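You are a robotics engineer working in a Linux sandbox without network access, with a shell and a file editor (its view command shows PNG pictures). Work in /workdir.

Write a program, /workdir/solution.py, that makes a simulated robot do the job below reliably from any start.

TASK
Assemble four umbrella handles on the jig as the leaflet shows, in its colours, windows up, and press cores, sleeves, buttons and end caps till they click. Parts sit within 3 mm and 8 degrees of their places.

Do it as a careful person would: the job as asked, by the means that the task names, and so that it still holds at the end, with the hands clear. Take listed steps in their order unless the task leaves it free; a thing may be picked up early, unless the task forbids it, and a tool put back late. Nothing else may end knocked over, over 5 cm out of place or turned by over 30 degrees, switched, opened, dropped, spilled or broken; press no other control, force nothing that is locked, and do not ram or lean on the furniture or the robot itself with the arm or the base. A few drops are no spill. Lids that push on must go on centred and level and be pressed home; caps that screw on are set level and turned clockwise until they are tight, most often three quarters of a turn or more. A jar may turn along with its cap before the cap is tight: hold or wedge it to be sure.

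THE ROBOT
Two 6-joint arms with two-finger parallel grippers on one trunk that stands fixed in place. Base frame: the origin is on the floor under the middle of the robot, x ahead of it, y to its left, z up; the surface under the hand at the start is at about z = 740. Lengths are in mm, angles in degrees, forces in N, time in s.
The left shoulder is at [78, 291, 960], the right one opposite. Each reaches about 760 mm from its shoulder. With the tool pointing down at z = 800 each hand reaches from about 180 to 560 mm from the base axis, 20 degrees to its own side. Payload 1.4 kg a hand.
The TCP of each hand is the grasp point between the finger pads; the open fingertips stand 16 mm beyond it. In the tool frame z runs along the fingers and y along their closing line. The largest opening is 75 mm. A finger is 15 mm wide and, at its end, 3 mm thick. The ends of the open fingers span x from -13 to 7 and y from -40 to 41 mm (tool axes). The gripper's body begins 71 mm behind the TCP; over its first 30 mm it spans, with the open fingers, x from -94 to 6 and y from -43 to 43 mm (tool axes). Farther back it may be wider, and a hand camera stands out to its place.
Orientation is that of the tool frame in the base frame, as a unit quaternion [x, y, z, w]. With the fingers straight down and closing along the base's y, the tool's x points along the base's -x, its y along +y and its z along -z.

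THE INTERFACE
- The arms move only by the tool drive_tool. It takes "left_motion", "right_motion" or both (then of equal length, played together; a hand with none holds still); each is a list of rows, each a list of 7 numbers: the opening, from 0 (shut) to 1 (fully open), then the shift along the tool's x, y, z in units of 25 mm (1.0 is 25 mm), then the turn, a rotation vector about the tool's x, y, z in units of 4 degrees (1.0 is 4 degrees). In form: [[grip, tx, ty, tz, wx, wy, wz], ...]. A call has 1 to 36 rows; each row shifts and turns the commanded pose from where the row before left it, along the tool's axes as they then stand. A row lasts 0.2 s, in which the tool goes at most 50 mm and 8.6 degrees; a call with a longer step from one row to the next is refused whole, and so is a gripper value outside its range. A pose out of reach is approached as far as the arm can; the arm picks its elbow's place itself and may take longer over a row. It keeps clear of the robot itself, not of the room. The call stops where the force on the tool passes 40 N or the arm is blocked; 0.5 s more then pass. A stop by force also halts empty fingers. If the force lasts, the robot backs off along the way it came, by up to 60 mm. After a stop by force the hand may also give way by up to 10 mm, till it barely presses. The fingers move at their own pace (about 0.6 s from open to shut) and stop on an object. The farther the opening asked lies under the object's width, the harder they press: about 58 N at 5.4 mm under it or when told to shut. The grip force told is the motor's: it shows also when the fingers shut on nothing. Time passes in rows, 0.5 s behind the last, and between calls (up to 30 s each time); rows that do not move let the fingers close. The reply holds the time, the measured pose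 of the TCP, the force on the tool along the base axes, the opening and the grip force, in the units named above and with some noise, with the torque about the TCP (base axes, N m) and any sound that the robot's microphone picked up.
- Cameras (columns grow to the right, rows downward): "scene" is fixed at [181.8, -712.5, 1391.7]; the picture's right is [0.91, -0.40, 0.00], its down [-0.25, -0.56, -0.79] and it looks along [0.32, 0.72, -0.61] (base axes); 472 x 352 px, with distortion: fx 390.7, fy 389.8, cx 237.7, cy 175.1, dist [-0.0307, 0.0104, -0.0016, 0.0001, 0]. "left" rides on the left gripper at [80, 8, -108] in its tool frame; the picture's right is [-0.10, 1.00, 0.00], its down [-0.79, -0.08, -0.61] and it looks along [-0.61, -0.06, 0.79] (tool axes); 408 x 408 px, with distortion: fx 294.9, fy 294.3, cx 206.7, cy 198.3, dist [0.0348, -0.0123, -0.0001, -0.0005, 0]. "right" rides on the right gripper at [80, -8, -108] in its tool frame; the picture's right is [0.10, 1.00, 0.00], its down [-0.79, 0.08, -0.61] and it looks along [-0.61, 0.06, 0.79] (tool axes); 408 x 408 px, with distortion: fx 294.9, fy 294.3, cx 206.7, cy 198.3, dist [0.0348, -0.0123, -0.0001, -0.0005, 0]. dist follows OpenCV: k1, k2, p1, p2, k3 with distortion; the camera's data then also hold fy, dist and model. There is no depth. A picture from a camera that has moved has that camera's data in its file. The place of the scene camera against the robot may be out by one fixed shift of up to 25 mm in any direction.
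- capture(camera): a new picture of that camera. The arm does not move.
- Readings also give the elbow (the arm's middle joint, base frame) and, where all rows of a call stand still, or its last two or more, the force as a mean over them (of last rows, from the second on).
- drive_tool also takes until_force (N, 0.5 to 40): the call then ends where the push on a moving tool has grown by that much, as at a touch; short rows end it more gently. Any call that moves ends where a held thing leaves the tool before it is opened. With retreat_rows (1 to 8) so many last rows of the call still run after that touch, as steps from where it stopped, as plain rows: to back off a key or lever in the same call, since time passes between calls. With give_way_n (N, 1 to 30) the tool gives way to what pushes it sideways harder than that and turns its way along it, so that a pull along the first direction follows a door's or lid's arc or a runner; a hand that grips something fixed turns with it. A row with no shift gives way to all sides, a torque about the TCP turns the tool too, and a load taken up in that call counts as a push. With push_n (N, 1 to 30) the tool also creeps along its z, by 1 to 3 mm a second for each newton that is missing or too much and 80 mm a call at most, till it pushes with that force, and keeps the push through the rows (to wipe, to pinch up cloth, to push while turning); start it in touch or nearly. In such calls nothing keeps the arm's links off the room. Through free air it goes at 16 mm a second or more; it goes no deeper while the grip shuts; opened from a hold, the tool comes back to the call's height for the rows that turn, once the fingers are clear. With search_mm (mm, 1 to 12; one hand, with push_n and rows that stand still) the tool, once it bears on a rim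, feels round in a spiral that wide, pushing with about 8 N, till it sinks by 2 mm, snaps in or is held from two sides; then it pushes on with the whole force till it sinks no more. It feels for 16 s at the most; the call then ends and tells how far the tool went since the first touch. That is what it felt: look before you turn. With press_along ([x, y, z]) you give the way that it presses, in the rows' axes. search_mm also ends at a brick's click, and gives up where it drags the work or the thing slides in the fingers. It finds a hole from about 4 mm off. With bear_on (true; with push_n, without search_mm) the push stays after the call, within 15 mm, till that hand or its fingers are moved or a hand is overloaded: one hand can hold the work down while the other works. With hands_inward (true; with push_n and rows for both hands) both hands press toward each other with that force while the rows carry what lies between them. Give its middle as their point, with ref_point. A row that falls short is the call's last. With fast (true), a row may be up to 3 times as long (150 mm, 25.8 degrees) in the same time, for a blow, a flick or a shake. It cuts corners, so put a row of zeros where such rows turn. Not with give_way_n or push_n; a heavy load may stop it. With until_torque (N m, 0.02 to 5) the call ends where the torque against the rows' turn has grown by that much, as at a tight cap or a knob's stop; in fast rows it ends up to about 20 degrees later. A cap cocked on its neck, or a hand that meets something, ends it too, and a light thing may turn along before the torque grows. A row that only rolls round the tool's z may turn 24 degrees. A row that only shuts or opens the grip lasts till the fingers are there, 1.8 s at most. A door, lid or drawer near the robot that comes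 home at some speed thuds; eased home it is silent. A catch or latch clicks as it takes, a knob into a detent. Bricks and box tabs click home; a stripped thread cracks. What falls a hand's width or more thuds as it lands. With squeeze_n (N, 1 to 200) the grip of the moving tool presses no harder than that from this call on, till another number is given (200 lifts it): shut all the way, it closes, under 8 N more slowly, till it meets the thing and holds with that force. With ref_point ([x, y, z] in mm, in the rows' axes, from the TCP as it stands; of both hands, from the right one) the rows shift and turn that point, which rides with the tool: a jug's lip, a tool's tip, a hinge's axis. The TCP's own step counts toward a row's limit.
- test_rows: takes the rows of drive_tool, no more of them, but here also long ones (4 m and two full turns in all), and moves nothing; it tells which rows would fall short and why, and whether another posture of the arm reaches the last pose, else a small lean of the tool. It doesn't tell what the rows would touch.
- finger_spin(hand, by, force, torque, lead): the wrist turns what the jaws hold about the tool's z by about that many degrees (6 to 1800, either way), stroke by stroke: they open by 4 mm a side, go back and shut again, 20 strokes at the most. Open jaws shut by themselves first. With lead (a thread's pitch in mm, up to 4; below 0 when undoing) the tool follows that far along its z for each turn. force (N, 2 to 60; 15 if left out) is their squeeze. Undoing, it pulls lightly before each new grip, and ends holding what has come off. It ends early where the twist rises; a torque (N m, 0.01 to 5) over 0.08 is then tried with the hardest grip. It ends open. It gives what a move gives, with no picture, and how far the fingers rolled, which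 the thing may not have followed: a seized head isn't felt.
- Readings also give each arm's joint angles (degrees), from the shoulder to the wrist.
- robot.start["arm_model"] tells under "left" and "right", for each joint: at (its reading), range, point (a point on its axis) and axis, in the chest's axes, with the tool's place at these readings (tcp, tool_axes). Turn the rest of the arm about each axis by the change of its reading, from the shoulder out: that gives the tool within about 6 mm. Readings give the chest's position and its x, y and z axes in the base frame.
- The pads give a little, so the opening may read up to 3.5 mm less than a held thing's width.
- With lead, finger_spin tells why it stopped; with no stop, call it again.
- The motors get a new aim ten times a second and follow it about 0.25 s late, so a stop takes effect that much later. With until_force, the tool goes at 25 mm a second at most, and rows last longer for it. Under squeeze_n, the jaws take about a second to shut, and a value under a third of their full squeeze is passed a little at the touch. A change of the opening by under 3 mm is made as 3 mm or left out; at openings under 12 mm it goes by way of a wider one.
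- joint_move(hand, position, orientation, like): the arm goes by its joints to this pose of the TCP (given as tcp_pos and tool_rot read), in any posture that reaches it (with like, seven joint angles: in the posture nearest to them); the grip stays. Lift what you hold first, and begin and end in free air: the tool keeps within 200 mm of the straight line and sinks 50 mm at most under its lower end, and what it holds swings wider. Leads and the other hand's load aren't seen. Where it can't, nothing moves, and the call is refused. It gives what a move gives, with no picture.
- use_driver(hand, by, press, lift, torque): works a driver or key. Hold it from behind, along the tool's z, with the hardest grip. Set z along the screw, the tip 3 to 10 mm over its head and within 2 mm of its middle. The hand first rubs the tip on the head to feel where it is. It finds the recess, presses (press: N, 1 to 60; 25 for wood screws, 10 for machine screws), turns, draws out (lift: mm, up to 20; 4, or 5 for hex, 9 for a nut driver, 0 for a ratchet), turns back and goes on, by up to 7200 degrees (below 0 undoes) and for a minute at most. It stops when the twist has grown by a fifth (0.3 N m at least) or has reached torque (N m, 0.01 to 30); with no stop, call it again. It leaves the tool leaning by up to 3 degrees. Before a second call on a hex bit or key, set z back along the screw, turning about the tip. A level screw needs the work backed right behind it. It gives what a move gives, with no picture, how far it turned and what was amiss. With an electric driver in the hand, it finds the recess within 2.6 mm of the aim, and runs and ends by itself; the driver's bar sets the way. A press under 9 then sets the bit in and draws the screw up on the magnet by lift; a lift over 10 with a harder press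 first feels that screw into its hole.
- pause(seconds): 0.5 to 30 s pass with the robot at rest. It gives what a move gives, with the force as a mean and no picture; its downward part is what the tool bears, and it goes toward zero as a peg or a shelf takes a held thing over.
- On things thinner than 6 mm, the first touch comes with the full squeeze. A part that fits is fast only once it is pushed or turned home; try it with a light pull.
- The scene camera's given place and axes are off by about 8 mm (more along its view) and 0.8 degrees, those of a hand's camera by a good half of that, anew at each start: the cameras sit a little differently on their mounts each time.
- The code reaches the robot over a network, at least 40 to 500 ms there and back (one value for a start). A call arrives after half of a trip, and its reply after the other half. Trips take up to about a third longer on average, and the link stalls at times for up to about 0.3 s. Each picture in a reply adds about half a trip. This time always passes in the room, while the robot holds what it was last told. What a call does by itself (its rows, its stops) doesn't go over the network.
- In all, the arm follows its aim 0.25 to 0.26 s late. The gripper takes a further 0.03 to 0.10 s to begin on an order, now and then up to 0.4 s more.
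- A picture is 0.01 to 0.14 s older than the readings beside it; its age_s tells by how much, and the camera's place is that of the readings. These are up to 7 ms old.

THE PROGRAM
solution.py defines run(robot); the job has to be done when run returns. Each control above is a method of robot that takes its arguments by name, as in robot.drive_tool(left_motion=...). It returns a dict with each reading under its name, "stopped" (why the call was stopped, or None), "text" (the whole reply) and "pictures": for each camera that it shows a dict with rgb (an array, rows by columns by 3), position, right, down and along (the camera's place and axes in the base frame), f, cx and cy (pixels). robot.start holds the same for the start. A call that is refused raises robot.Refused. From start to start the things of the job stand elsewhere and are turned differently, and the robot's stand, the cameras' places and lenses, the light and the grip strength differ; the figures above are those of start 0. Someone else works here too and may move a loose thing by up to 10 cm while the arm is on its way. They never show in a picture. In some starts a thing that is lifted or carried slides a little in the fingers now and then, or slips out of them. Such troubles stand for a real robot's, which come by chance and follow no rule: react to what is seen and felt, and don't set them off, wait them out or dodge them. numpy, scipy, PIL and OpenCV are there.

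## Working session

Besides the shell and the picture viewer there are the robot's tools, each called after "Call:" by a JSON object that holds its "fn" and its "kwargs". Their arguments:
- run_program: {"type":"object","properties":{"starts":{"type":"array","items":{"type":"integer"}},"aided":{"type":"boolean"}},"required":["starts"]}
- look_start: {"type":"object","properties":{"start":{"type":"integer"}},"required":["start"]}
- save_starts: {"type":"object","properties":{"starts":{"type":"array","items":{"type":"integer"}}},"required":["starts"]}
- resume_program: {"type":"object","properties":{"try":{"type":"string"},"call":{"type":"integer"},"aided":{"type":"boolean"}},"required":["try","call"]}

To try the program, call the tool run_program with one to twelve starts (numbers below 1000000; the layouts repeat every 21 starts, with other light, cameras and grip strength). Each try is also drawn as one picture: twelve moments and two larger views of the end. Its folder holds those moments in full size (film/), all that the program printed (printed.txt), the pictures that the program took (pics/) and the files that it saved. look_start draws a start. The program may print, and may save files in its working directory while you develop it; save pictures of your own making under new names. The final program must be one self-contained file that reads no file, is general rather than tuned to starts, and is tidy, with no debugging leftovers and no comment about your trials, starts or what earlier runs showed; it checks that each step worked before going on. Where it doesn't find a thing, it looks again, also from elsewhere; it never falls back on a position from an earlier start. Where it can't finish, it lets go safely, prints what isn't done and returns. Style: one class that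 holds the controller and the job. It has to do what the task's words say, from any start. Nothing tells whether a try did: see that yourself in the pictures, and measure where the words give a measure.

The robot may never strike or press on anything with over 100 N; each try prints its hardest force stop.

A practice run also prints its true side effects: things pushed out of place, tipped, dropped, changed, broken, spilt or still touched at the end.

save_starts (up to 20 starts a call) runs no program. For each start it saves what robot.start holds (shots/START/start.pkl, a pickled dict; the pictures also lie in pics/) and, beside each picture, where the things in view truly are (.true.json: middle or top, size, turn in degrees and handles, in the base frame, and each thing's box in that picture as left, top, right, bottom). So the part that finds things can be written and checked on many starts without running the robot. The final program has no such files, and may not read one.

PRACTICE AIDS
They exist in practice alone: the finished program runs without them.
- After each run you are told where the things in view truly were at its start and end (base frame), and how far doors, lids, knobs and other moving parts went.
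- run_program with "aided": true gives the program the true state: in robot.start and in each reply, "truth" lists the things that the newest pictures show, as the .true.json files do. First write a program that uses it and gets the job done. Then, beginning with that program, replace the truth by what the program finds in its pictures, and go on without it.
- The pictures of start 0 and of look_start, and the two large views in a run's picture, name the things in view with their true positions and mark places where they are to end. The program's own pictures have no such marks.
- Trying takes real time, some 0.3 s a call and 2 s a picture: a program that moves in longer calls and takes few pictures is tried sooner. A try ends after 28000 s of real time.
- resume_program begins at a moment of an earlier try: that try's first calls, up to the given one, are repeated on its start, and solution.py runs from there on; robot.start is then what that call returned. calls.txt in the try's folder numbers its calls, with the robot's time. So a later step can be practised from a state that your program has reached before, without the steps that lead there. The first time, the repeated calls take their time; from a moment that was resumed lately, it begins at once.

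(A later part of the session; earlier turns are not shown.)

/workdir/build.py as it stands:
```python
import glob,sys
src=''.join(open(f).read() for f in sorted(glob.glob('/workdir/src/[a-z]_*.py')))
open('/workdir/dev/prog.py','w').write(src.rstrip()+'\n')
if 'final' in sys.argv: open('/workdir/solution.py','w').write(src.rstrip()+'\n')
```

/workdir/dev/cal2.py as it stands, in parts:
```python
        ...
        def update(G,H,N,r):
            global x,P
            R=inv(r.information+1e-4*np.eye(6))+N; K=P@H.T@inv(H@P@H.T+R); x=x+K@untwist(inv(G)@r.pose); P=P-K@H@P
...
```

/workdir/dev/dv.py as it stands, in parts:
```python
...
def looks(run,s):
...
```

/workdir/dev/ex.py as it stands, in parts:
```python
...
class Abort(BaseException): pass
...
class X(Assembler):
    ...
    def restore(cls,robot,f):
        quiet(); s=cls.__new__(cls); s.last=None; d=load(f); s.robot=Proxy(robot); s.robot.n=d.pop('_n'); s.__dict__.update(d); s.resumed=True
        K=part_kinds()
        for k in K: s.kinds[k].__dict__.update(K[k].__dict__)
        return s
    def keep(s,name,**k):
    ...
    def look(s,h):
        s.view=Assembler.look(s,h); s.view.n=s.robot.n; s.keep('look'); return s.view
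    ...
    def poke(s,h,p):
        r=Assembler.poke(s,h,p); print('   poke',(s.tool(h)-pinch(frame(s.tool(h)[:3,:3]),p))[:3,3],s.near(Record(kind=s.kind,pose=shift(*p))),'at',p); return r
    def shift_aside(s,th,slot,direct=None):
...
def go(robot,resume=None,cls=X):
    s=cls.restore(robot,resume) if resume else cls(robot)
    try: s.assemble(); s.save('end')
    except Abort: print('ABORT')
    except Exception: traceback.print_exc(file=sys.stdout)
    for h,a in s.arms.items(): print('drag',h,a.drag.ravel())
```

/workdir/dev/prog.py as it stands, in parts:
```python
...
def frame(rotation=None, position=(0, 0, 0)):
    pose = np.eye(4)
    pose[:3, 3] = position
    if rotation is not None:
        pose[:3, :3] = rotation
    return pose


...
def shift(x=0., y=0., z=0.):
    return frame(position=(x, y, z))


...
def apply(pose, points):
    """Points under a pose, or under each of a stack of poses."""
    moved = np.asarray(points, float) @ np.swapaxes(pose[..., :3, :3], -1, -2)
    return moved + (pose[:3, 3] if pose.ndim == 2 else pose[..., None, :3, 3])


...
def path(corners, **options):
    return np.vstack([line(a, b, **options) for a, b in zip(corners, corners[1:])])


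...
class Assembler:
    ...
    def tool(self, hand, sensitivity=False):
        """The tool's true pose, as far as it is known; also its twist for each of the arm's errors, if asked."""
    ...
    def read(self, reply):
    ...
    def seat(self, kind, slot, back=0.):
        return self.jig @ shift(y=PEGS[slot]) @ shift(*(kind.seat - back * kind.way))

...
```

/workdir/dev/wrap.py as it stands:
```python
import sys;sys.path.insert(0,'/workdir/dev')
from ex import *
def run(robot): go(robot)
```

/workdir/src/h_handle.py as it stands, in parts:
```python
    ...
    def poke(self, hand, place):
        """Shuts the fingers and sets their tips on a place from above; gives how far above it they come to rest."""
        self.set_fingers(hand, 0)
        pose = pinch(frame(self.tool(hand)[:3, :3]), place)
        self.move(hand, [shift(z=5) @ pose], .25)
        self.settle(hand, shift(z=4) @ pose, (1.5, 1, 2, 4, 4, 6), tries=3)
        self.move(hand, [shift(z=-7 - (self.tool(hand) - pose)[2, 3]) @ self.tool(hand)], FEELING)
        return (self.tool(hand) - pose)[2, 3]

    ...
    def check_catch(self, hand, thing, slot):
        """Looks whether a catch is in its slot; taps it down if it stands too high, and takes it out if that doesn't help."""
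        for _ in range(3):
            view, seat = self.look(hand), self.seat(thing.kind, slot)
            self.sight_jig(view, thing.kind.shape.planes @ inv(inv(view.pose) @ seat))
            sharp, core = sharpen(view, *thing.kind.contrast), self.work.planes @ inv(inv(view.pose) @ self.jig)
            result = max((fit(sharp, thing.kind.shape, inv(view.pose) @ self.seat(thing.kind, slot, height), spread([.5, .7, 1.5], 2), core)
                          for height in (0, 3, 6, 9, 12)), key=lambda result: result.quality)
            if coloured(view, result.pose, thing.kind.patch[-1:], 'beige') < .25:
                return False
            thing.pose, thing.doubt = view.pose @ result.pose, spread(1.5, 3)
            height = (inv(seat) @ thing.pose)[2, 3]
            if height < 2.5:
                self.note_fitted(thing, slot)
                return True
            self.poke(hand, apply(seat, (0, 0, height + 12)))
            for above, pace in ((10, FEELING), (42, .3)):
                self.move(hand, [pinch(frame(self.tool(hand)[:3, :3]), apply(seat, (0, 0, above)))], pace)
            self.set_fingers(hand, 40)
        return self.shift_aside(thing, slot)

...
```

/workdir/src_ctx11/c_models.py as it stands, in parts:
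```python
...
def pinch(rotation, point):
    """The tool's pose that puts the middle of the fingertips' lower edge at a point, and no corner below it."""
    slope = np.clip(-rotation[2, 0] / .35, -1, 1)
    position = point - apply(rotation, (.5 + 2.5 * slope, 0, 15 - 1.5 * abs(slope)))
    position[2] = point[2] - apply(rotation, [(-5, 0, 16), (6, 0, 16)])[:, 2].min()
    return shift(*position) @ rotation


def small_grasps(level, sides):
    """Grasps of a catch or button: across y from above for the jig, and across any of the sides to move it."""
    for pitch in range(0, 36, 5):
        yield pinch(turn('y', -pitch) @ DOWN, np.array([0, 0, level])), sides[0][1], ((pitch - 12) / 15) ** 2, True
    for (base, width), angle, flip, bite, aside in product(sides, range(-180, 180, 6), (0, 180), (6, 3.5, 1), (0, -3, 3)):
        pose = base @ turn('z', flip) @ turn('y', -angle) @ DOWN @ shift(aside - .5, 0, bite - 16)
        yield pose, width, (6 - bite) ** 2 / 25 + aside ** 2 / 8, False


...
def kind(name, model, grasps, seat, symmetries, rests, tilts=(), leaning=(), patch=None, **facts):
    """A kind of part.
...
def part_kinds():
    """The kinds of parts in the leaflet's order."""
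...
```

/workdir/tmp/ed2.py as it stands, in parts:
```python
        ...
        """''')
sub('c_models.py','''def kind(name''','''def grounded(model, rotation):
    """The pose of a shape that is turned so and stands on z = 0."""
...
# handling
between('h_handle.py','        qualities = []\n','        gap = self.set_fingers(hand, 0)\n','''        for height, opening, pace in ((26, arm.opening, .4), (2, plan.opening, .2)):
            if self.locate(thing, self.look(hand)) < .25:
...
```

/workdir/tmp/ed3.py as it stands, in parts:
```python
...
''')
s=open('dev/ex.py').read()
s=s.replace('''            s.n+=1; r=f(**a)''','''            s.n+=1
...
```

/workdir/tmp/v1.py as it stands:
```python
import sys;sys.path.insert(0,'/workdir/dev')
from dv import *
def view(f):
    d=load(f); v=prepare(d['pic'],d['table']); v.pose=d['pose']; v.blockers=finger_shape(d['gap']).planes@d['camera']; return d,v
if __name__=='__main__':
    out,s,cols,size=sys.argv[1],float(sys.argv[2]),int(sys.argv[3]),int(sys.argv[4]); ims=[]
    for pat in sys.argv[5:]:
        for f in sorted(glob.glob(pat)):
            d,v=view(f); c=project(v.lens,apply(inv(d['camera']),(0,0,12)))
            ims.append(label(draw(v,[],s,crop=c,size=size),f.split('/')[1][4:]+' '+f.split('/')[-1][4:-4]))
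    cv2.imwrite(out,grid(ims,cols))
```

```bash
cd /workdir && cat > tmp/k4.py <<'E'
from v1 import *
# last truth of each part on the jig
for d0 in sorted(glob.glob('runs/%s_start*'%sys.argv[1])):
    s=d0.split('start')[1]; L=looks(sys.argv[1],s); J=L[-1]['jig'][:3,3]; J=np.array([round((J[0]-23.6)/50)*50+23.6,round((J[1]-20)/50)*50+20]); T={}
    for d in L:
        for t in d['truth']:
            c=np.array(t['centre'])
            if -110<c[0]-J[0]<0 and 779<c[2]<806:
                k=np.argmin(abs(c[1]-J[1]-PEGS))
                if abs(c[1]-J[1]-PEGS[k])<6: T[t['name'].split()[-1],k]=(c[0]-J[0],c[1]-J[1]-PEGS[k],c[2],t.get('yaw'),t.get('tilt'))
    f=lambda n,x0:' '.join('(%+.0f %+.0f %d y%+.0f t%d)'%(T[n,k][0]-x0,T[n,k][1],T[n,k][2],(T[n,k][3]+90)%180-90,T[n,k][4]) if (n,k) in T else '-' for k in range(4))
    print(s,'B',f('button',-29.6),'C',f('catch',-29.6))
if len(sys.argv)>2: print([t for t in L[-1]['truth'] if 'sleeve' in t['name']][0])
E
python tmp/k4.py 028 1
```

```text
63 B (+1 +0 803 y+1 t2) (-0 -1 803 y+1 t5) (-1 +0 803 y-1 t4) (-0 -1 803 y-2 t0) C (+1 +0 786 y+0 t2) (-0 +0 786 y+0 t5) (-0 -1 786 y+0 t4) (-0 -1 786 y+0 t0)
64 B (+1 +0 803 y+0 t0) (-0 +1 803 y+0 t1) (-1 -2 803 y+0 t7) (-1 -1 803 y+1 t1) C (+1 +0 786 y+0 t0) (-0 +1 786 y+0 t1) (-0 +0 786 y+0 t7) (-1 -1 786 y+0 t1)
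65 B (-1 +0 803 y+0 t4) (+1 +0 803 y+2 t0) (-1 +1 803 y-2 t6) (-1 +0 803 y+0 t1) C (-0 +1 786 y+0 t4) (+1 +0 786 y+0 t0) (-0 +0 786 y+0 t6) (-1 +0 786 y+0 t1)
67 B (-0 -1 803 y-1 t2) (+1 +0 803 y+0 t0) (-1 +1 803 y-1 t5) (-1 -1 803 y+0 t5) C (-0 -1 786 y+0 t2) (+1 +0 786 y+0 t0) (-0 +0 786 y+0 t5) (-0 +0 786 y+0 t5)
68 B (-0 -1 803 y+0 t0) (-1 +1 803 y-1 t5) (-1 -1 803 y-1 t3) (+1 +0 803 y-1 t1) C (-0 -1 786 y+0 t0) (-0 +0 786 y+0 t5) (-0 -1 786 y+0 t3) (+1 +0 786 y+0 t1)
72 B (-1 +1 803 y-3 t6) (-0 +2 803 y+0 t3) (-1 +2 803 y-1 t6) (-0 +1 803 y+0 t2) C (-0 +0 786 y+0 t6) (-0 +1 786 y-1 t3) (-0 +0 786 y+0 t6) (-0 +1 786 y+0 t2)
74 B (+1 -1 803 y+0 t2) (-0 +0 803 y-1 t3) (+1 +0 803 y+0 t1) (-0 +0 803 y+0 t2) C (+1 +0 786 y+0 t2) (-0 -1 786 y+0 t3) (+1 +0 786 y+0 t1) (-1 -1 786 y+0 t2)
76 B (-0 +0 803 y+1 t3) (+1 +0 803 y+1 t0) (-0 +0 803 y+0 t4) (-1 +2 803 y+0 t7) C (-0 +1 786 y+0 t3) (+1 +0 786 y+0 t0) (-0 +1 786 y+0 t4) (-0 +0 786 y+0 t7)
77 B (-1 -1 803 y+0 t1) (-0 -1 803 y+0 t4) (-1 -1 803 y+0 t1) (-0 +1 803 y+0 t3) C (-1 -1 786 y+0 t1) (-0 +1 786 y+0 t4) (-1 -1 786 y+0 t1) (-0 +0 786 y+1 t3)
78 B (-0 +0 803 y-1 t4) (-0 +1 803 y+0 t0) (-0 +0 803 y-1 t4) (-0 +1 803 y-1 t5) C (-0 -1 786 y+0 t4) (-0 +1 786 y+0 t0) (-0 +1 786 y+0 t4) (-0 +0 786 y+0 t5)
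79 B (-1 +2 803 y+0 t2) (-1 +2 803 y-1 t6) (-1 -1 803 y+1 t6) (-0 +0 803 y+0 t3) C (-1 +1 786 y+0 t2) (-0 +0 786 y+0 t6) (-0 +0 786 y-1 t6) (-0 -1 786 y+0 t3)
81 B (-0 +0 803 y-1 t3) (-1 +2 803 y+0 t6) (-0 +0 803 y+0 t0) (-1 +0 803 y-1 t4) C (-0 -1 786 y+0 t3) (-0 +0 786 y+0 t6) (-0 +0 786 y+0 t0) (-0 -1 786 y+0 t4)
{'name': 'black grip sleeve', 'centre': [468.0, 190.0, 782.0], 'size': [40.0, 39.0, 84.0], 'yaw': 119.0, 'tilt': 90, 'foot_top_z': [762.0, 802.0]}
```

```bash
cd /workdir && cat > tmp/k5.py <<'E'
from v1 import *
import re
# catch tilt after each stage
for d0 in sorted(glob.glob('runs/%s_start*'%sys.argv[1])):
    s=d0.split('start')[1]; L=looks(sys.argv[1],s); J=L[-1]['jig'][:3,3]; J=np.array([round((J[0]-23.6)/50)*50+23.6,round((J[1]-20)/50)*50+20]); H=[[] for _ in range(4)]
    txt=open(d0+'/out.txt').read(); M={}; hand=None; n=0
    for l in txt.split('\n'):
        m=re.search(r'\[(\d+)',l); n=int(m[1]) if m else n
        if 'pick[' in l: hand=l.split()[1][0]
        if 'MOUNTED' in l: M[l.split()[1],int(l.split()[2])]=(n,hand)
    for d in L:
        for t in d['truth']:
            c=np.array(t['centre'])
            if 'catch' in t['name'] and -110<c[0]-J[0]<0 and 779<c[2]<788:
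                k=np.argmin(abs(c[1]-J[1]-PEGS)); H[k].append((d['n'],t['tilt'],c[0]-J[0]+29.6,c[1]-J[1]-PEGS[k]))
    out=[]
    for k in range(4):
        ends=[M.get((a,k),(9999,'?')) for a in('core','catch','sleeve','button','cap')]; r=[]
        for a,b in zip(ends[1:],ends[2:]+[(9999,)]):
            h=[x for x in H[k] if a[0]<=x[0]<b[0]-12]
            r.append('%d'%h[0][1]+('>%d'%h[-1][1])*(h[0][1]!=h[-1][1]) if h else '-')
        out.append(''.join(e[1] for e in ends)+' '+' '.join(r))
    print(s,' | '.join('%-18s'%o for o in out))
E
python tmp/k5.py 028
```

```text
63 lllll 2 2 2 2      | rllll 1 1 2>5 5    | rllll 1 1 1>4 4    | rrlrl 1 1 2>0 -   
64 lllll 0 0 0 0      | lllll 1 1 3>1 1    | rrlll 2 2 2>7 -    | rrlrl 1 1 1 -     
65 lllll 1 1 2>4 4    | lllll 1 0 0 0      | rllll 0 1 1>7 6    | rrlrl 1 1 1 -     
67 lllll 1 1>4 3 2    | rllll 0 0 0 0      | rrlrl 1 1 1>5 5    | rrlrl 1 1 2>5 -   
68 rllll 0 0 0 -      | rllll 0 0 2>5 5    | rrlrl 1 1 1>3 -    | rrlrl 1 1 1 -     
72 lllll 2 2 2>6 6    | lllll 4 4 2>3 3    | rllll 2 2 2>7 6    | rrlrl 2 2 2 -     
74 lllll 2 2 2 2      | lllll 1 1 1>4 3    | rllll 1 1 1 1      | rrlrl 2 2 2 -     
76 lllll 2 2 2>3 3    | rllll 0 0 0 0      | rllrl 1 1 1>4 4    | rllrl 1 1 4>7 -   
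77 lllll 1 1 1 -      | rllll 1 1 3>4 4    | rrlrl 1 1 5>1 1    | rrlrl 1 1 1>4 -   
78 lllll 1 1 1>5 4    | lllll 0 0 5>0 0    | rrlll 1 1 3>5 4    | rrlrl 1 1 2>5 -   
79 lllll 2 2 4>2 2    | rllll 1 1 1>7 6    | rrlrl 1 1 1>6 -    | rrlrl 1 1 4>3 -   
81 lllll 2 2 2>4 3    | rllrl 2 2 2>7 6    | rllrl 0 0 0 0      | rrlrl 1 1 4 -     
```

```bash
cd /workdir && cat > tmp/e.py <<'E'
import sys; sys.path.insert(0,'tmp'); from ed1 import *
sub('c_models.py','def small_grasps(level, sides):','''def tips_on(tool, point):
    """The pose of a tool, turned as it is, that puts the lowest edge of its fingertips on a point."""
    return frame(tool[:3, :3], point) @ shift(np.clip(100 * tool[2, 0], -5, 5) - .5, 0, -16)


def small_grasps(level, sides):''')
sub('h_handle.py',"pose = pinch(frame(self.tool(hand)[:3, :3]), place)","pose = tips_on(self.tool(hand), place)")
sub('h_handle.py',"[pinch(frame(self.tool(hand)[:3, :3]), apply(seat, (0, 0, above)))]","[tips_on(self.tool(hand), apply(seat, (0, 0, above)))]")
E
python tmp/e.py; python build.py; python - <<'E'
s=open('dev/ex.py').read()
s=s.replace("        K=part_kinds()\n","        K=part_kinds()\n        for a in s.arms.values(): a.__dict__.setdefault('owed',np.eye(4))\n")
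s=s.replace("""print('   poke',(s.tool(h)-pinch(frame(s.tool(h)[:3,:3]),p))[:3,3],""","""print('   poke',(s.tool(h)-tips_on(s.tool(h),p))[:3,3],""")
open('dev/ex.py','w').write(s)
E
cat > solution.py <<'E'
import sys;sys.path.insert(0,'/workdir/dev')
from ex import *
DX=0.
class Y(X):
    def assemble(s):
        for a in s.arms.values(): a.adrift=True; a.drag[:]=0
        X.assemble(s)
    def fit_part(s,kind,slot):
        if kind.name=='cap': raise Abort()
        return X.fit_part(s,kind,slot)
    def poke(s,h,p): return X.poke(s,h,p+(DX,0,0))
    def tell(s,h,slot,tag):
        s.look(h); c=s.seat(s.kinds['catch'],slot)[:3,3]
        print(tag,slot,h,'pitch %.0f'%np.degrees(np.arcsin(s.tool(h)[0,2])),[(t['name'][-6:],t['centre'],t['yaw'],t['tilt']) for t in s.robot.truth if norm(t['centre'][:2]-c[:2])<6],file=sys.__stdout__)
    def press_button(s,h,th,slot):
        s.tell(h,slot,'before'); r=X.press_button(s,h,th,slot); s.tell(h,slot,'after '+str(s.force.round())); return r
def run(robot): go(robot,'/workdir/runs/028_start79/state_0725.pkl',Y)
E
```

```text
(no output)
```

Call:
{"fn": "resume_program", "kwargs": {"try": "028_start79", "call": 725, "aided": true}}

```text
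start 79: the program ran to its end; ended at 1363 s after 221 calls; force stops 0; side effects: none; picture: runs/031_start79/film.png
truly, at the start (base frame, mm): beige catch middle [256.0, -306.0, 753.0], turned -179.0 degrees; beige catch middle [351.0, 38.0, 753.0], turned -139.0 degrees; beige catch middle [653.0, -191.0, 753.0], turned -67.0 degrees; beige catch middle [486.0, 7.0, 761.0], turned 62.0 degrees; sprung core middle [366.0, -187.0, 767.0], turned 168.0 degrees; sprung core middle [353.0, -248.0, 767.0], turned 168.0 degrees; sprung core middle [340.0, -308.0, 767.0], turned 168.0 degrees; sprung core middle [327.0, -369.0, 767.0], turned 168.0 degrees; black grip sleeve middle [339.0, 281.0, 770.0], turned -165.0 degrees; pink grip sleeve middle [323.0, 341.0, 770.0], turned -165.0 degrees; teal grip sleeve middle [355.0, 221.0, 770.0], turned -165.0 degrees; red button middle [583.0, -72.0, 744.0], turned -139.0 degrees; white button middle [422.0, 2.0, 744.0], turned 103.0 degrees; black button middle [506.0, -428.0, 744.0], turned 103.0 degrees; yellow button middle [542.0, -162.0, 744.0], turned 27.0 degrees; end cap middle [566.0, 292.0, 770.0], turned -137.0 degrees
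truly, at the end (base frame, mm): beige catch middle [493.0, -100.0, 786.0], turned 0.0 degrees; beige catch middle [495.0, 60.0, 786.0], turned 180.0 degrees; beige catch middle [495.0, -20.0, 786.0], turned 180.0 degrees; beige catch middle [494.0, 141.0, 786.0], turned 180.0 degrees; sprung core middle [483.0, -20.0, 782.0], turned -91.0 degrees; sprung core middle [483.0, -100.0, 782.0], turned -91.0 degrees; black grip sleeve middle [468.0, 140.0, 782.0], turned 95.0 degrees; blue grip sleeve middle [468.0, 60.0, 782.0], turned 96.0 degrees; pink grip sleeve middle [468.0, -20.0, 782.0], turned 92.0 degrees; teal grip sleeve middle [468.0, -100.0, 782.0], turned 98.0 degrees; red button middle [493.0, 141.0, 803.0], turned 1.0 degrees; white button middle [495.0, 60.0, 803.0], turned 180.0 degrees; black button middle [495.0, -21.0, 803.0], turned 180.0 degrees; yellow button middle [493.0, -100.0, 803.0], turned -1.0 degrees; end cap middle [566.0, 292.0, 770.0], turned -137.0 degrees; end cap middle [544.0, 414.0, 770.0], turned -137.0 degrees
before 0 left pitch 12 [(' catch', [494.0, 140.0, 786.0], -180.0, 5), ('button', [493.0, 139.0, 804.0], 1.0, 5)]
after [26.  0. -0.] 0 left pitch 12 [(' catch', [494.0, 141.0, 786.0], 180.0, 3), ('button', [493.0, 141.0, 803.0], 1.0, 3)]
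before 1 left pitch 11 [(' catch', [495.0, 60.0, 786.0], 180.0, 1), ('button', [495.0, 60.0, 804.0], -180.0, 1)]
after [22.  0. -0.] 1 left pitch 13 [(' catch', [495.0, 60.0, 786.0], 180.0, 1), ('button', [495.0, 60.0, 803.0], 180.0, 1)]
before 2 right pitch 16 [(' catch', [495.0, -20.0, 786.0], 180.0, 1), ('button', [495.0, -21.0, 804.0], -180.0, 1)]
after [18. -0.  0.] 2 right pitch 17 [(' catch', [495.0, -20.0, 786.0], 180.0, 1), ('button', [495.0, -21.0, 803.0], 180.0, 1)]
before 3 right pitch 33 [(' catch', [493.0, -100.0, 786.0], 0.0, 1), ('button', [493.0, -100.0, 804.0], 0.0, 1)]
after [18. -0.  0.] 3 right pitch 34 [(' catch', [493.0, -100.0, 786.0], 0.0, 1), ('button', [493.0, -100.0, 803.0], -1.0, 1)]
```

```bash
cd /workdir && cp dev/wrap.py solution.py && cat > tmp/k6.py <<'E'
from v1 import *
from collections import Counter
C=Counter(); D=Counter()
for d0 in sorted(glob.glob('runs/028_start*')):
    s=d0.split('start')[1]; L=looks('028',s); J=L[-1]['jig'][:3,3]; J=np.array([round((J[0]-23.6)/50)*50+23.6,round((J[1]-20)/50)*50+20]); T={}; F={}
    for d in L:
        for t in d['truth']:
            c=np.array(t['centre'])
            if 'catch' in t['name'] and -110<c[0]-J[0]<0 and 779<c[2]<788:
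                k=np.argmin(abs(c[1]-J[1]-PEGS)); T[k]=(abs(t['yaw'])>90,int(round(c[0]-J[0]+29.6))); F.setdefault(k,T[k])
    C.update(F.values()); D.update(T.values())
print(sorted(C.items())); print(sorted(D.items()))
E
python tmp/k6.py
```

```text
[((False, -1), 5), ((False, 0), 9), ((False, 1), 5), ((True, -1), 8), ((True, 0), 14), ((True, 1), 7)]
[((False, -1), 2), ((False, 0), 14), ((False, 1), 3), ((True, -1), 4), ((True, 0), 20), ((True, 1), 5)]
```

Call:
{"fn": "run_program", "kwargs": {"starts": [87,69,70,71,73,75,80,82,84,93,99,109], "aided": true}}

```text
start 87: the program ran to its end; ended at 1424 s after 1014 calls; force stops 0; side effects: none; picture: runs/032_start87/film.png
truly, at the start (base frame, mm): beige catch middle [382.0, -437.0, 753.0], turned -85.0 degrees; beige catch middle [486.0, -165.0, 753.0], turned 92.0 degrees; beige catch middle [287.0, -27.0, 753.0], turned 81.0 degrees; beige catch middle [378.0, -124.0, 753.0], turned 81.0 degrees; sprung core middle [309.0, -106.0, 767.0], turned 175.0 degrees; sprung core middle [303.0, -168.0, 767.0], turned 175.0 degrees; sprung core middle [297.0, -230.0, 767.0], turned 175.0 degrees; sprung core middle [291.0, -291.0, 767.0], turned 175.0 degrees; black grip sleeve middle [277.0, 247.0, 770.0], turned -178.0 degrees; blue grip sleeve middle [273.0, 371.0, 770.0], turned -178.0 degrees; pink grip sleeve middle [275.0, 309.0, 770.0], turned -178.0 degrees; teal grip sleeve middle [279.0, 185.0, 770.0], turned -178.0 degrees; red button middle [440.0, -94.0, 752.0], turned -6.0 degrees; white button middle [525.0, -135.0, 744.0], turned 97.0 degrees; yellow button middle [511.0, -423.0, 744.0], turned 164.0 degrees; end cap middle [539.0, 231.0, 770.0], turned -142.0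 degrees
truly, at the end (base frame, mm): black grip sleeve middle [418.0, 140.0, 782.0], turned 149.0 degrees; blue grip sleeve middle [418.0, 60.0, 782.0], turned -99.0 degrees; pink grip sleeve middle [418.0, -20.0, 782.0], turned 110.0 degrees; teal grip sleeve middle [418.0, -100.0, 782.0], turned -104.0 degrees; white button middle [445.0, 60.0, 803.0], turned 0.0 degrees; black button middle [445.0, -18.0, 803.0], turned 0.0 degrees; yellow button middle [445.0, -100.0, 803.0], turned 180.0 degrees; end cap middle [375.0, -100.0, 782.0], turned -94.0 degrees; end cap middle [375.0, 60.0, 782.0], turned -94.0 degrees; end cap middle [375.0, 140.0, 782.0], turned 94.0 degrees; end cap middle [375.0, -20.0, 782.0], turned 97.0 degrees; sleeve holder middle [278.0, 278.0, 747.0], turned -88.0 degrees; ring holder middle [420.0, -290.0, 751.0], turned -90.0 degrees; core holder middle [301.0, -199.0, 750.0], turned -95.0 degrees; cap holder middle [536.0, 262.0, 749.0], turned -85.0 degrees

start 69: the program ran to its end; ended at 1443 s after 1063 calls; force stops 1, the hardest at 40 N; side effects: none; picture: runs/032_start69/film.png
truly, at the start (base frame, mm): beige catch middle [285.0, -432.0, 753.0], turned 160.0 degrees; beige catch middle [614.0, -215.0, 753.0], turned 101.0 degrees; beige catch middle [350.0, 148.0, 753.0], turned 65.0 degrees; beige catch middle [242.0, -58.0, 753.0], turned 148.0 degrees; sprung core middle [320.0, -139.0, 767.0], turned -180.0 degrees; sprung core middle [320.0, -201.0, 767.0], turned -180.0 degrees; sprung core middle [320.0, -263.0, 767.0], turned -180.0 degrees; sprung core middle [320.0, -325.0, 767.0], turned -180.0 degrees; black grip sleeve middle [266.0, 342.0, 770.0], turned 174.0 degrees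; blue grip sleeve middle [278.0, 465.0, 770.0], turned 174.0 degrees; pink grip sleeve middle [272.0, 404.0, 770.0], turned 174.0 degrees; teal grip sleeve middle [260.0, 280.0, 770.0], turned 174.0 degrees; white button middle [225.0, -133.0, 744.0], turned 170.0 degrees; black button middle [260.0, -10.0, 744.0], turned 13.0 degrees; yellow button middle [256.0, -351.0, 744.0], turned -152.0 degrees; end cap middle [429.0, 372.0, 770.0], turned -159.0 degrees
truly, at the end (base frame, mm): black grip sleeve middle [418.0, 190.0, 782.0], turned 102.0 degrees; blue grip sleeve middle [418.0, 110.0, 782.0], turned 108.0 degrees; pink grip sleeve middle [418.0, 30.0, 782.0], turned 104.0 degrees; teal grip sleeve middle [418.0, -50.0, 782.0], turned 147.0 degrees; black button middle [444.0, 29.0, 803.0], turned -180.0 degrees; yellow button middle [444.0, -50.0, 803.0], turned 180.0 degrees; end cap middle [375.0, 190.0, 782.0], turned 107.0 degrees; end cap middle [375.0, -50.0, 782.0], turned 113.0 degrees; end cap middle [375.0, 30.0, 782.0], turned 95.0 degrees; end cap middle [375.0, 110.0, 782.0], turned -116.0 degrees; sleeve holder middle [271.0, 373.0, 747.0], turned -96.0 degrees; cap holder middle [436.0, 402.0, 749.0], turned -101.0 degrees; core holder middle [321.0, -232.0, 750.0], turned -90.0 degrees; ring holder middle [420.0, -240.0, 751.0], turned -90.0 degrees

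start 70: the program ran to its end; ended at 1403 s after 1013 calls; force stops 0; side effects: none; picture: runs/032_start70/film.png
truly, at the start (base frame, mm): beige catch middle [387.0, -348.0, 753.0], turned 155.0 degrees; beige catch middle [302.0, 120.0, 753.0], turned 41.0 degrees; beige catch middle [293.0, 19.0, 753.0], turned -105.0 degrees; beige catch middle [357.0, 32.0, 753.0], turned 63.0 degrees; sprung core middle [270.0, -94.0, 767.0], turned -173.0 degrees; sprung core middle [277.0, -155.0, 767.0], turned -173.0 degrees; sprung core middle [284.0, -217.0, 767.0], turned -173.0 degrees; sprung core middle [291.0, -278.0, 767.0], turned -173.0 degrees; teal grip sleeve middle [315.0, 385.0, 770.0], turned -168.0 degrees; red button middle [488.0, -181.0, 762.0], turned 140.0 degrees; white button middle [321.0, -100.0, 744.0], turned -33.0 degrees; black button middle [313.0, 201.0, 744.0], turned 4.0 degrees; yellow button middle [406.0, -320.0, 744.0], turned 167.0 degrees; end cap middle [505.0, 390.0, 770.0], turned -118.0 degrees; end cap middle [445.0, 498.0, 770.0], turned -118.0 degrees; end cap middle [475.0, 444.0, 770.0], turned -118.0 degrees
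truly, at the end (base frame, mm): black grip sleeve middle [418.0, 240.0, 782.0], turned 102.0 degrees; blue grip sleeve middle [418.0, 160.0, 782.0], turned 97.0 degrees; pink grip sleeve middle [418.0, 80.0, 782.0], turned 104.0 degrees; teal grip sleeve middle [418.0, 0.0, 782.0], turned -115.0 degrees; red button middle [445.0, 240.0, 803.0], turned -1.0 degrees; white button middle [444.0, 159.0, 803.0], turned 0.0 degrees; black button middle [443.0, 79.0, 803.0], turned 0.0 degrees; yellow button middle [445.0, 0.0, 803.0], turned 180.0 degrees; end cap middle [375.0, 160.0, 782.0], turned 94.0 degrees; end cap middle [375.0, 80.0, 782.0], turned 104.0 degrees; end cap middle [375.0, 240.0, 782.0], turned -90.0 degrees; end cap middle [375.0, 0.0, 782.0], turned -105.0 degrees; sleeve holder middle [297.0, 476.0, 747.0], turned -78.0 degrees; cap holder middle [490.0, 417.0, 749.0], turned -61.0 degrees; core holder middle [281.0, -186.0, 750.0], turned -83.0 degrees; ring holder middle [469.0, -168.0, 751.0], turned -120.0 degrees

start 71: the program ran to its end; ended at 1660 s after 1146 calls; force stops 0; side effects: none; picture: runs/032_start71/film.png
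truly, at the start (base frame, mm): beige catch middle [479.0, -80.0, 761.0], turned -69.0 degrees; beige catch middle [528.0, -258.0, 746.0], turned 30.0 degrees; beige catch middle [583.0, -8.0, 753.0], turned -94.0 degrees; beige catch middle [563.0, -411.0, 753.0], turned 110.0 degrees; sprung core middle [366.0, -205.0, 767.0], turned 162.0 degrees; sprung core middle [347.0, -264.0, 767.0], turned 162.0 degrees; sprung core middle [327.0, -323.0, 767.0], turned 162.0 degrees; sprung core middle [307.0, -381.0, 767.0], turned 162.0 degrees; black grip sleeve middle [347.0, 264.0, 770.0], turned 176.0 degrees; blue grip sleeve middle [355.0, 388.0, 770.0], turned 176.0 degrees; pink grip sleeve middle [351.0, 326.0, 770.0], turned 176.0 degrees; teal grip sleeve middle [343.0, 202.0, 770.0], turned 176.0 degrees; red button middle [528.0, -183.0, 744.0], turned 174.0 degrees; white button middle [428.0, -149.0, 744.0], turned 84.0 degrees; black button middle [577.0, -270.0, 744.0], turned 131.0 degrees; yellow button middle [421.0, -452.0, 744.0], turned -40.0 degrees
truly, at the end (base frame, mm): black grip sleeve middle [468.0, 140.0, 782.0], turned 105.0 degrees; blue grip sleeve middle [468.0, 60.0, 782.0], turned -133.0 degrees; pink grip sleeve middle [468.0, -20.0, 782.0], turned -105.0 degrees; teal grip sleeve middle [468.0, -100.0, 782.0], turned 95.0 degrees; red button middle [494.0, 141.0, 803.0], turned -179.0 degrees; white button middle [495.0, 60.0, 803.0], turned -179.0 degrees; black button middle [495.0, -19.0, 803.0], turned 180.0 degrees; yellow button middle [495.0, -98.0, 803.0], turned 0.0 degrees; end cap middle [425.0, -100.0, 782.0], turned 94.0 degrees; end cap middle [425.0, 60.0, 782.0], turned -114.0 degrees; end cap middle [425.0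, 140.0, 782.0], turned 101.0 degrees; end cap middle [425.0, -20.0, 782.0], turned 93.0 degrees; core holder middle [338.0, -293.0, 750.0], turned -108.0 degrees; sleeve holder middle [351.0, 295.0, 747.0], turned -94.0 degrees; ring holder middle [470.0, -290.0, 751.0], turned -90.0 degrees; cap holder middle [566.0, 275.0, 749.0], turned -86.0 degrees

start 73: the program ran to its end; ended at 3059 s after 1833 calls; force stops 0; side effects: none; picture: runs/032_start73/film.png
truly, at the start (base frame, mm): beige catch middle [274.0, -112.0, 753.0], turned -23.0 degrees; beige catch middle [359.0, 10.0, 753.0], turned -170.0 degrees; beige catch middle [269.0, -12.0, 753.0], turned -131.0 degrees; sprung core middle [359.0, -147.0, 767.0], turned -180.0 degrees; sprung core middle [359.0, -209.0, 767.0], turned 180.0 degrees; sprung core middle [359.0, -271.0, 767.0], turned -180.0 degrees; sprung core middle [359.0, -333.0, 767.0], turned -180.0 degrees; black grip sleeve middle [307.0, 282.0, 770.0], turned 179.0 degrees; blue grip sleeve middle [309.0, 406.0, 770.0], turned 179.0 degrees; pink grip sleeve middle [308.0, 344.0, 770.0], turned 179.0 degrees; teal grip sleeve middle [307.0, 220.0, 770.0], turned 179.0 degrees; red button middle [450.0, -393.0, 744.0], turned 118.0 degrees; white button middle [409.0, -175.0, 744.0], turned 31.0 degrees; black button middle [556.0, -207.0, 744.0], turned 166.0 degrees; yellow button middle [306.0, -226.0, 744.0], turned -19.0 degrees; end cap middle [492.0, 382.0, 770.0], turned -176.0 degrees
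truly, at the end (base frame, mm): sprung core middle [483.0, -50.0, 782.0], turned -90.0 degrees; black grip sleeve middle [468.0, 190.0, 782.0], turned -118.0 degrees; blue grip sleeve middle [468.0, 110.0, 782.0], turned -98.0 degrees; pink grip sleeve middle [468.0, 30.0, 782.0], turned 178.0 degrees; red button middle [493.0, 191.0, 803.0], turned -180.0 degrees; white button middle [493.0, 108.0, 803.0], turned -179.0 degrees; black button middle [494.0, 31.0, 803.0], turned -180.0 degrees; yellow button middle [306.0, -226.0, 744.0], turned -19.0 degrees; end cap middle [425.0, 190.0, 782.0], turned -177.0 degrees; end cap middle [425.0, 110.0, 782.0], turned 94.0 degrees; end cap middle [522.0, 436.0, 770.0], turned -169.0 degrees; end cap middle [425.0, 30.0, 782.0], turned -99.0 degrees; sleeve holder middle [310.0, 313.0, 747.0], turned -91.0 degrees; core holder middle [360.0, -238.0, 750.0], turned -90.0 degrees; cap holder middle [507.0, 409.0, 749.0], turned -119.0 degrees; ring holder middle [470.0, -240.0, 751.0], turned -90.0 degrees

start 75: the program ran to its end; ended at 1762 s after 1085 calls; force stops 0; side effects: none; picture: runs/032_start75/film.png
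truly, at the start (base frame, mm): beige catch middle [575.0, -197.0, 753.0], turned 142.0 degrees; beige catch middle [366.0, -456.0, 753.0], turned 2.0 degrees; beige catch middle [589.0, -323.0, 753.0], turned -167.0 degrees; beige catch middle [574.0, -435.0, 753.0], turned 30.0 degrees; sprung core middle [337.0, -95.0, 767.0], turned -173.0 degrees; sprung core middle [344.0, -157.0, 767.0], turned -173.0 degrees; sprung core middle [352.0, -218.0, 767.0], turned -173.0 degrees; sprung core middle [359.0, -280.0, 767.0], turned -173.0 degrees; black grip sleeve middle [343.0, 300.0, 770.0], turned 175.0 degrees; blue grip sleeve middle [353.0, 423.0, 770.0], turned 175.0 degrees; pink grip sleeve middle [348.0, 361.0, 770.0], turned 175.0 degrees; teal grip sleeve middle [337.0, 238.0, 770.0], turned 175.0 degrees; red button middle [299.0, -426.0, 744.0], turned 81.0 degrees; white button middle [251.0, -173.0, 744.0], turned 39.0 degrees; black button middle [487.0, -34.0, 752.0], turned 4.0 degrees; yellow button middle [261.0, -232.0, 744.0], turned -96.0 degrees
truly, at the end (base frame, mm): black grip sleeve middle [468.0, 140.0, 782.0], turned 105.0 degrees; blue grip sleeve middle [468.0, 60.0, 782.0], turned 145.0 degrees; pink grip sleeve middle [468.0, -20.0, 782.0], turned 111.0 degrees; teal grip sleeve middle [468.0, -100.0, 782.0], turned 96.0 degrees; red button middle [493.0, 140.0, 803.0], turned 180.0 degrees; white button middle [494.0, 61.0, 803.0], turned -180.0 degrees; black button middle [495.0, -20.0, 803.0], turned -180.0 degrees; yellow button middle [495.0, -100.0, 803.0], turned -180.0 degrees; end cap middle [425.0, 140.0, 782.0], turned 126.0 degrees; end cap middle [425.0, 60.0, 782.0], turned -102.0 degrees; end cap middle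 [425.0, -100.0, 782.0], turned -93.0 degrees; end cap middle [425.0, -20.0, 782.0], turned -94.0 degrees; sleeve holder middle [347.0, 330.0, 747.0], turned -95.0 degrees; cap holder middle [482.0, 371.0, 749.0], turned -102.0 degrees; ring holder middle [470.0, -290.0, 751.0], turned -90.0 degrees; core holder middle [349.0, -187.0, 750.0], turned -83.0 degrees

start 80: the program ran to its end; ended at 1858 s after 1100 calls; force stops 0; side effects: none; picture: runs/032_start80/film.png
truly, at the start (base frame, mm): beige catch middle [348.0, -53.0, 753.0], turned 62.0 degrees; beige catch middle [360.0, 141.0, 753.0], turned -50.0 degrees; beige catch middle [273.0, -9.0, 753.0], turned 102.0 degrees; beige catch middle [693.0, -387.0, 753.0], turned 79.0 degrees; sprung core middle [339.0, -206.0, 767.0], turned -179.0 degrees; sprung core middle [339.0, -268.0, 767.0], turned -179.0 degrees; sprung core middle [340.0, -330.0, 767.0], turned -179.0 degrees; sprung core middle [341.0, -392.0, 767.0], turned -179.0 degrees; black grip sleeve middle [336.0, 322.0, 770.0], turned 164.0 degrees; blue grip sleeve middle [369.0, 441.0, 770.0], turned 164.0 degrees; pink grip sleeve middle [352.0, 381.0, 770.0], turned 164.0 degrees; teal grip sleeve middle [319.0, 262.0, 770.0], turned 164.0 degrees; red button middle [484.0, -346.0, 758.0], turned 1.0 degrees; white button middle [461.0, -464.0, 744.0], turned -15.0 degrees; black button middle [421.0, 112.0, 744.0], turned 55.0 degrees; yellow button middle [572.0, -104.0, 744.0], turned -96.0 degrees
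truly, at the end (base frame, mm): black grip sleeve middle [468.0, 140.0, 782.0], turned 102.0 degrees; blue grip sleeve middle [468.0, 60.0, 782.0], turned 148.0 degrees; pink grip sleeve middle [468.0, -20.0, 782.0], turned -104.0 degrees; teal grip sleeve middle [468.0, -100.0, 782.0], turned 96.0 degrees; red button middle [493.0, 141.0, 803.0], turned -1.0 degrees; white button middle [493.0, 61.0, 803.0], turned 0.0 degrees; black button middle [494.0, -20.0, 803.0], turned 179.0 degrees; yellow button middle [494.0, -100.0, 803.0], turned 179.0 degrees; end cap middle [425.0, 140.0, 782.0], turned -118.0 degrees; end cap middle [425.0, -100.0, 782.0], turned -103.0 degrees; end cap middle [425.0, 60.0, 782.0], turned -101.0 degrees; end cap middle [425.0, -20.0, 782.0], turned 94.0 degrees; sleeve holder middle [346.0, 351.0, 747.0], turned -106.0 degrees; core holder middle [341.0, -299.0, 750.0], turned -89.0 degrees; ring holder middle [469.0, -289.0, 751.0], turned -82.0 degrees; cap holder middle [505.0, 365.0, 749.0], turned -83.0 degrees

start 82: the program ran to its end; ended at 1621 s after 1029 calls; force stops 0; side effects: none; picture: runs/032_start82/film.png
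truly, at the start (base frame, mm): beige catch middle [443.0, -175.0, 751.0], turned 82.0 degrees; beige catch middle [487.0, 118.0, 761.0], turned 116.0 degrees; beige catch middle [629.0, -374.0, 753.0], turned 14.0 degrees; beige catch middle [397.0, 122.0, 753.0], turned 5.0 degrees; sprung core middle [346.0, -110.0, 767.0], turned -180.0 degrees; sprung core middle [346.0, -172.0, 767.0], turned -180.0 degrees; sprung core middle [347.0, -234.0, 767.0], turned -180.0 degrees; sprung core middle [347.0, -296.0, 767.0], turned -180.0 degrees; black grip sleeve middle [349.0, 391.0, 770.0], turned 172.0 degrees; blue grip sleeve middle [365.0, 514.0, 770.0], turned 172.0 degrees; pink grip sleeve middle [357.0, 452.0, 770.0], turned 172.0 degrees; teal grip sleeve middle [340.0, 329.0, 770.0], turned 172.0 degrees; red button middle [316.0, 18.0, 744.0], turned -128.0 degrees; white button middle [378.0, -378.0, 744.0], turned 36.0 degrees; black button middle [459.0, 29.0, 752.0], turned 143.0 degrees; yellow button middle [259.0, -56.0, 744.0], turned -48.0 degrees
truly, at the end (base frame, mm): black grip sleeve middle [468.0, 240.0, 782.0], turned 103.0 degrees; blue grip sleeve middle [468.0, 160.0, 782.0], turned 107.0 degrees; pink grip sleeve middle [468.0, 80.0, 782.0], turned 112.0 degrees; teal grip sleeve middle [468.0, 0.0, 782.0], turned 104.0 degrees; red button middle [494.0, 240.0, 803.0], turned 0.0 degrees; white button middle [494.0, 160.0, 803.0], turned 1.0 degrees; black button middle [494.0, 79.0, 803.0], turned -180.0 degrees; yellow button middle [493.0, 1.0, 803.0], turned 179.0 degrees; end cap middle [425.0, 80.0, 782.0], turned -104.0 degrees; end cap middle [425.0, 240.0, 782.0], turned 92.0 degrees; end cap middle [425.0, 160.0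, 782.0], turned 100.0 degrees; end cap middle [425.0, 0.0, 782.0], turned 161.0 degrees; sleeve holder middle [355.0, 421.0, 747.0], turned -98.0 degrees; core holder middle [348.0, -203.0, 750.0], turned -90.0 degrees; cap holder middle [564.0, 358.0, 749.0], turned -70.0 degrees; ring holder middle [558.0, -166.0, 751.0], turned -88.0 degrees

start 84: the program ran to its end; ended at 1944 s after 1292 calls; force stops 0; side effects: none; picture: runs/032_start84/film.png
truly, at the start (base frame, mm): beige catch middle [616.0, 19.0, 753.0], turned 52.0 degrees; beige catch middle [355.0, -44.0, 753.0], turned -135.0 degrees; beige catch middle [635.0, -330.0, 753.0], turned -26.0 degrees; beige catch middle [497.0, 8.0, 761.0], turned 150.0 degrees; sprung core middle [351.0, -144.0, 767.0], turned 177.0 degrees; sprung core middle [348.0, -206.0, 767.0], turned 177.0 degrees; sprung core middle [345.0, -268.0, 767.0], turned 177.0 degrees; sprung core middle [341.0, -330.0, 767.0], turned 177.0 degrees; black grip sleeve middle [336.0, 396.0, 770.0], turned 167.0 degrees; blue grip sleeve middle [363.0, 517.0, 770.0], turned 167.0 degrees; pink grip sleeve middle [349.0, 456.0, 770.0], turned 167.0 degrees; teal grip sleeve middle [322.0, 335.0, 770.0], turned 167.0 degrees; red button middle [415.0, -322.0, 744.0], turned -58.0 degrees; white button middle [357.0, -4.0, 744.0], turned 171.0 degrees; black button middle [412.0, -166.0, 744.0], turned 124.0 degrees; yellow button middle [431.0, 58.0, 744.0], turned -56.0 degrees
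truly, at the end (base frame, mm): black grip sleeve middle [468.0, 190.0, 782.0], turned -102.0 degrees; blue grip sleeve middle [468.0, 110.0, 782.0], turned 116.0 degrees; pink grip sleeve middle [468.0, 30.0, 782.0], turned -123.0 degrees; teal grip sleeve middle [468.0, -50.0, 782.0], turned 99.0 degrees; red button middle [494.0, 190.0, 803.0], turned 1.0 degrees; white button middle [495.0, 110.0, 803.0], turned 180.0 degrees; black button middle [493.0, 29.0, 803.0], turned -180.0 degrees; yellow button middle [493.0, -48.0, 803.0], turned 180.0 degrees; end cap middle [425.0, 110.0, 782.0], turned 101.0 degrees; end cap middle [425.0, 190.0, 782.0], turned -102.0 degrees; end cap middle [425.0, -50.0, 782.0], turned -101.0 degrees; end cap middle [425.0, 30.0, 782.0], turned 109.0 degrees; sleeve holder middle [345.0, 425.0, 747.0], turned -103.0 degrees; core holder middle [347.0, -237.0, 750.0], turned -93.0 degrees; ring holder middle [477.0, -258.0, 751.0], turned -90.0 degrees; cap holder middle [587.0, 294.0, 749.0], turned -85.0 degrees

start 93: the program ran to its end; ended at 3088 s after 2217 calls; force stops 1, the hardest at 44 N; side effects: none; picture: runs/032_start93/film.png
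truly, at the start (base frame, mm): beige catch middle [601.0, -188.0, 753.0], turned -85.0 degrees; beige catch middle [339.0, 101.0, 753.0], turned -40.0 degrees; beige catch middle [271.0, 140.0, 753.0], turned -96.0 degrees; beige catch middle [480.0, -258.0, 751.0], turned 93.0 degrees; sprung core middle [260.0, -118.0, 767.0], turned -176.0 degrees; sprung core middle [264.0, -180.0, 767.0], turned -176.0 degrees; sprung core middle [269.0, -242.0, 767.0], turned -176.0 degrees; sprung core middle [273.0, -304.0, 767.0], turned -176.0 degrees; black grip sleeve middle [309.0, 277.0, 770.0], turned -176.0 degrees; blue grip sleeve middle [301.0, 401.0, 770.0], turned -176.0 degrees; pink grip sleeve middle [305.0, 339.0, 770.0], turned -176.0 degrees; teal grip sleeve middle [313.0, 215.0, 770.0], turned -176.0 degrees; red button middle [468.0, -412.0, 744.0], turned -46.0 degrees; white button middle [354.0, -323.0, 748.0], turned 31.0 degrees; black button middle [278.0, -412.0, 744.0], turned 3.0 degrees; yellow button middle [401.0, -402.0, 744.0], turned 170.0 degrees
truly, at the end (base frame, mm): blue grip sleeve middle [418.0, 110.0, 782.0], turned 94.0 degrees; pink grip sleeve middle [418.0, 30.0, 782.0], turned 117.0 degrees; teal grip sleeve middle [418.0, -50.0, 782.0], turned 96.0 degrees; black button middle [443.0, 31.0, 803.0], turned -1.0 degrees; yellow button middle [443.0, -49.0, 803.0], turned -180.0 degrees; end cap middle [375.0, -50.0, 782.0], turned -177.0 degrees; end cap middle [375.0, 30.0, 782.0], turned -93.0 degrees; sleeve holder middle [309.0, 310.0, 747.0], turned -86.0 degrees; core holder middle [267.0, -211.0, 750.0], turned -86.0 degrees; ring holder middle [411.0, -229.0, 751.0], turned -88.0 degrees

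start 99: the program ran to its end; ended at 1614 s after 1148 calls; force stops 0; side effects: none; picture: runs/032_start99/film.png
truly, at the start (base frame, mm): beige catch middle [567.0, -405.0, 753.0], turned -138.0 degrees; beige catch middle [598.0, -330.0, 753.0], turned 87.0 degrees; beige catch middle [347.0, -22.0, 753.0], turned 2.0 degrees; beige catch middle [275.0, -276.0, 753.0], turned -132.0 degrees; sprung core middle [354.0, -113.0, 767.0], turned -178.0 degrees; sprung core middle [357.0, -175.0, 767.0], turned -178.0 degrees; sprung core middle [359.0, -237.0, 767.0], turned -178.0 degrees; sprung core middle [361.0, -299.0, 767.0], turned -178.0 degrees; black grip sleeve middle [332.0, 379.0, 770.0], turned 166.0 degrees; blue grip sleeve middle [362.0, 500.0, 770.0], turned 166.0 degrees; pink grip sleeve middle [347.0, 440.0, 770.0], turned 166.0 degrees; teal grip sleeve middle [317.0, 319.0, 770.0], turned 166.0 degrees; red button middle [537.0, -242.0, 744.0], turned 178.0 degrees; white button middle [511.0, 114.0, 752.0], turned 4.0 degrees; black button middle [511.0, 216.0, 752.0], turned 90.0 degrees; yellow button middle [577.0, -121.0, 744.0], turned 34.0 degrees
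truly, at the end (base frame, mm): black grip sleeve middle [468.0, 240.0, 782.0], turned 123.0 degrees; blue grip sleeve middle [468.0, 160.0, 782.0], turned 98.0 degrees; pink grip sleeve middle [468.0, 80.0, 782.0], turned 110.0 degrees; teal grip sleeve middle [468.0, 0.0, 782.0], turned -111.0 degrees; black button middle [493.0, 79.0, 803.0], turned 0.0 degrees; yellow button middle [493.0, -1.0, 803.0], turned 0.0 degrees; end cap middle [425.0, 240.0, 782.0], turned 98.0 degrees; end cap middle [425.0, 160.0, 782.0], turned -90.0 degrees; end cap middle [425.0, 80.0, 782.0], turned -96.0 degrees; end cap middle [425.0, 0.0, 782.0], turned -101.0 degrees; sleeve holder middle [341.0, 409.0, 747.0], turned -104.0 degrees; core holder middle [359.0, -204.0, 750.0], turned -88.0 degrees; cap holder middle [524.0, 478.0, 749.0], turned -104.0 degrees; ring holder middle [470.0, -190.0, 751.0], turned -90.0 degrees

start 109: the program ran to its end; ended at 2116 s after 1309 calls; force stops 0; side effects: none; picture: runs/032_start109/film.png
truly, at the start (base frame, mm): beige catch middle [548.0, -164.0, 753.0], turned 136.0 degrees; beige catch middle [387.0, 60.0, 753.0], turned 89.0 degrees; beige catch middle [381.0, 100.0, 753.0], turned -85.0 degrees; beige catch middle [417.0, -142.0, 753.0], turned -119.0 degrees; sprung core middle [319.0, -155.0, 767.0], turned 175.0 degrees; sprung core middle [314.0, -217.0, 767.0], turned 175.0 degrees; sprung core middle [309.0, -278.0, 767.0], turned 175.0 degrees; sprung core middle [304.0, -340.0, 767.0], turned 175.0 degrees; black grip sleeve middle [344.0, 269.0, 770.0], turned -165.0 degrees; blue grip sleeve middle [312.0, 389.0, 770.0], turned -165.0 degrees; pink grip sleeve middle [328.0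, 329.0, 770.0], turned -165.0 degrees; teal grip sleeve middle [360.0, 209.0, 770.0], turned -165.0 degrees; red button middle [525.0, -363.0, 746.0], turned -176.0 degrees; white button middle [288.0, -401.0, 744.0], turned 178.0 degrees; black button middle [512.0, -63.0, 752.0], turned -27.0 degrees; yellow button middle [460.0, -263.0, 754.0], turned 58.0 degrees
truly, at the end (base frame, mm): black grip sleeve middle [468.0, 140.0, 782.0], turned 97.0 degrees; blue grip sleeve middle [468.0, 60.0, 782.0], turned 101.0 degrees; pink grip sleeve middle [468.0, -20.0, 782.0], turned 97.0 degrees; teal grip sleeve middle [468.0, -100.0, 782.0], turned -111.0 degrees; red button middle [494.0, 140.0, 803.0], turned -180.0 degrees; white button middle [493.0, 62.0, 803.0], turned -1.0 degrees; black button middle [493.0, -20.0, 803.0], turned 179.0 degrees; yellow button middle [494.0, -99.0, 803.0], turned 0.0 degrees; end cap middle [425.0, -20.0, 782.0], turned 94.0 degrees; end cap middle [425.0, 140.0, 782.0], turned -100.0 degrees; end cap middle [425.0, -100.0, 782.0], turned -96.0 degrees; sleeve holder middle [338.0, 300.0, 747.0], turned -75.0 degrees; core holder middle [312.0, -247.0, 750.0], turned -95.0 degrees; ring holder middle [463.0, -325.0, 751.0], turned -89.0 degrees; cap holder middle [510.0, 318.0, 749.0], turned -93.0 degrees
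```

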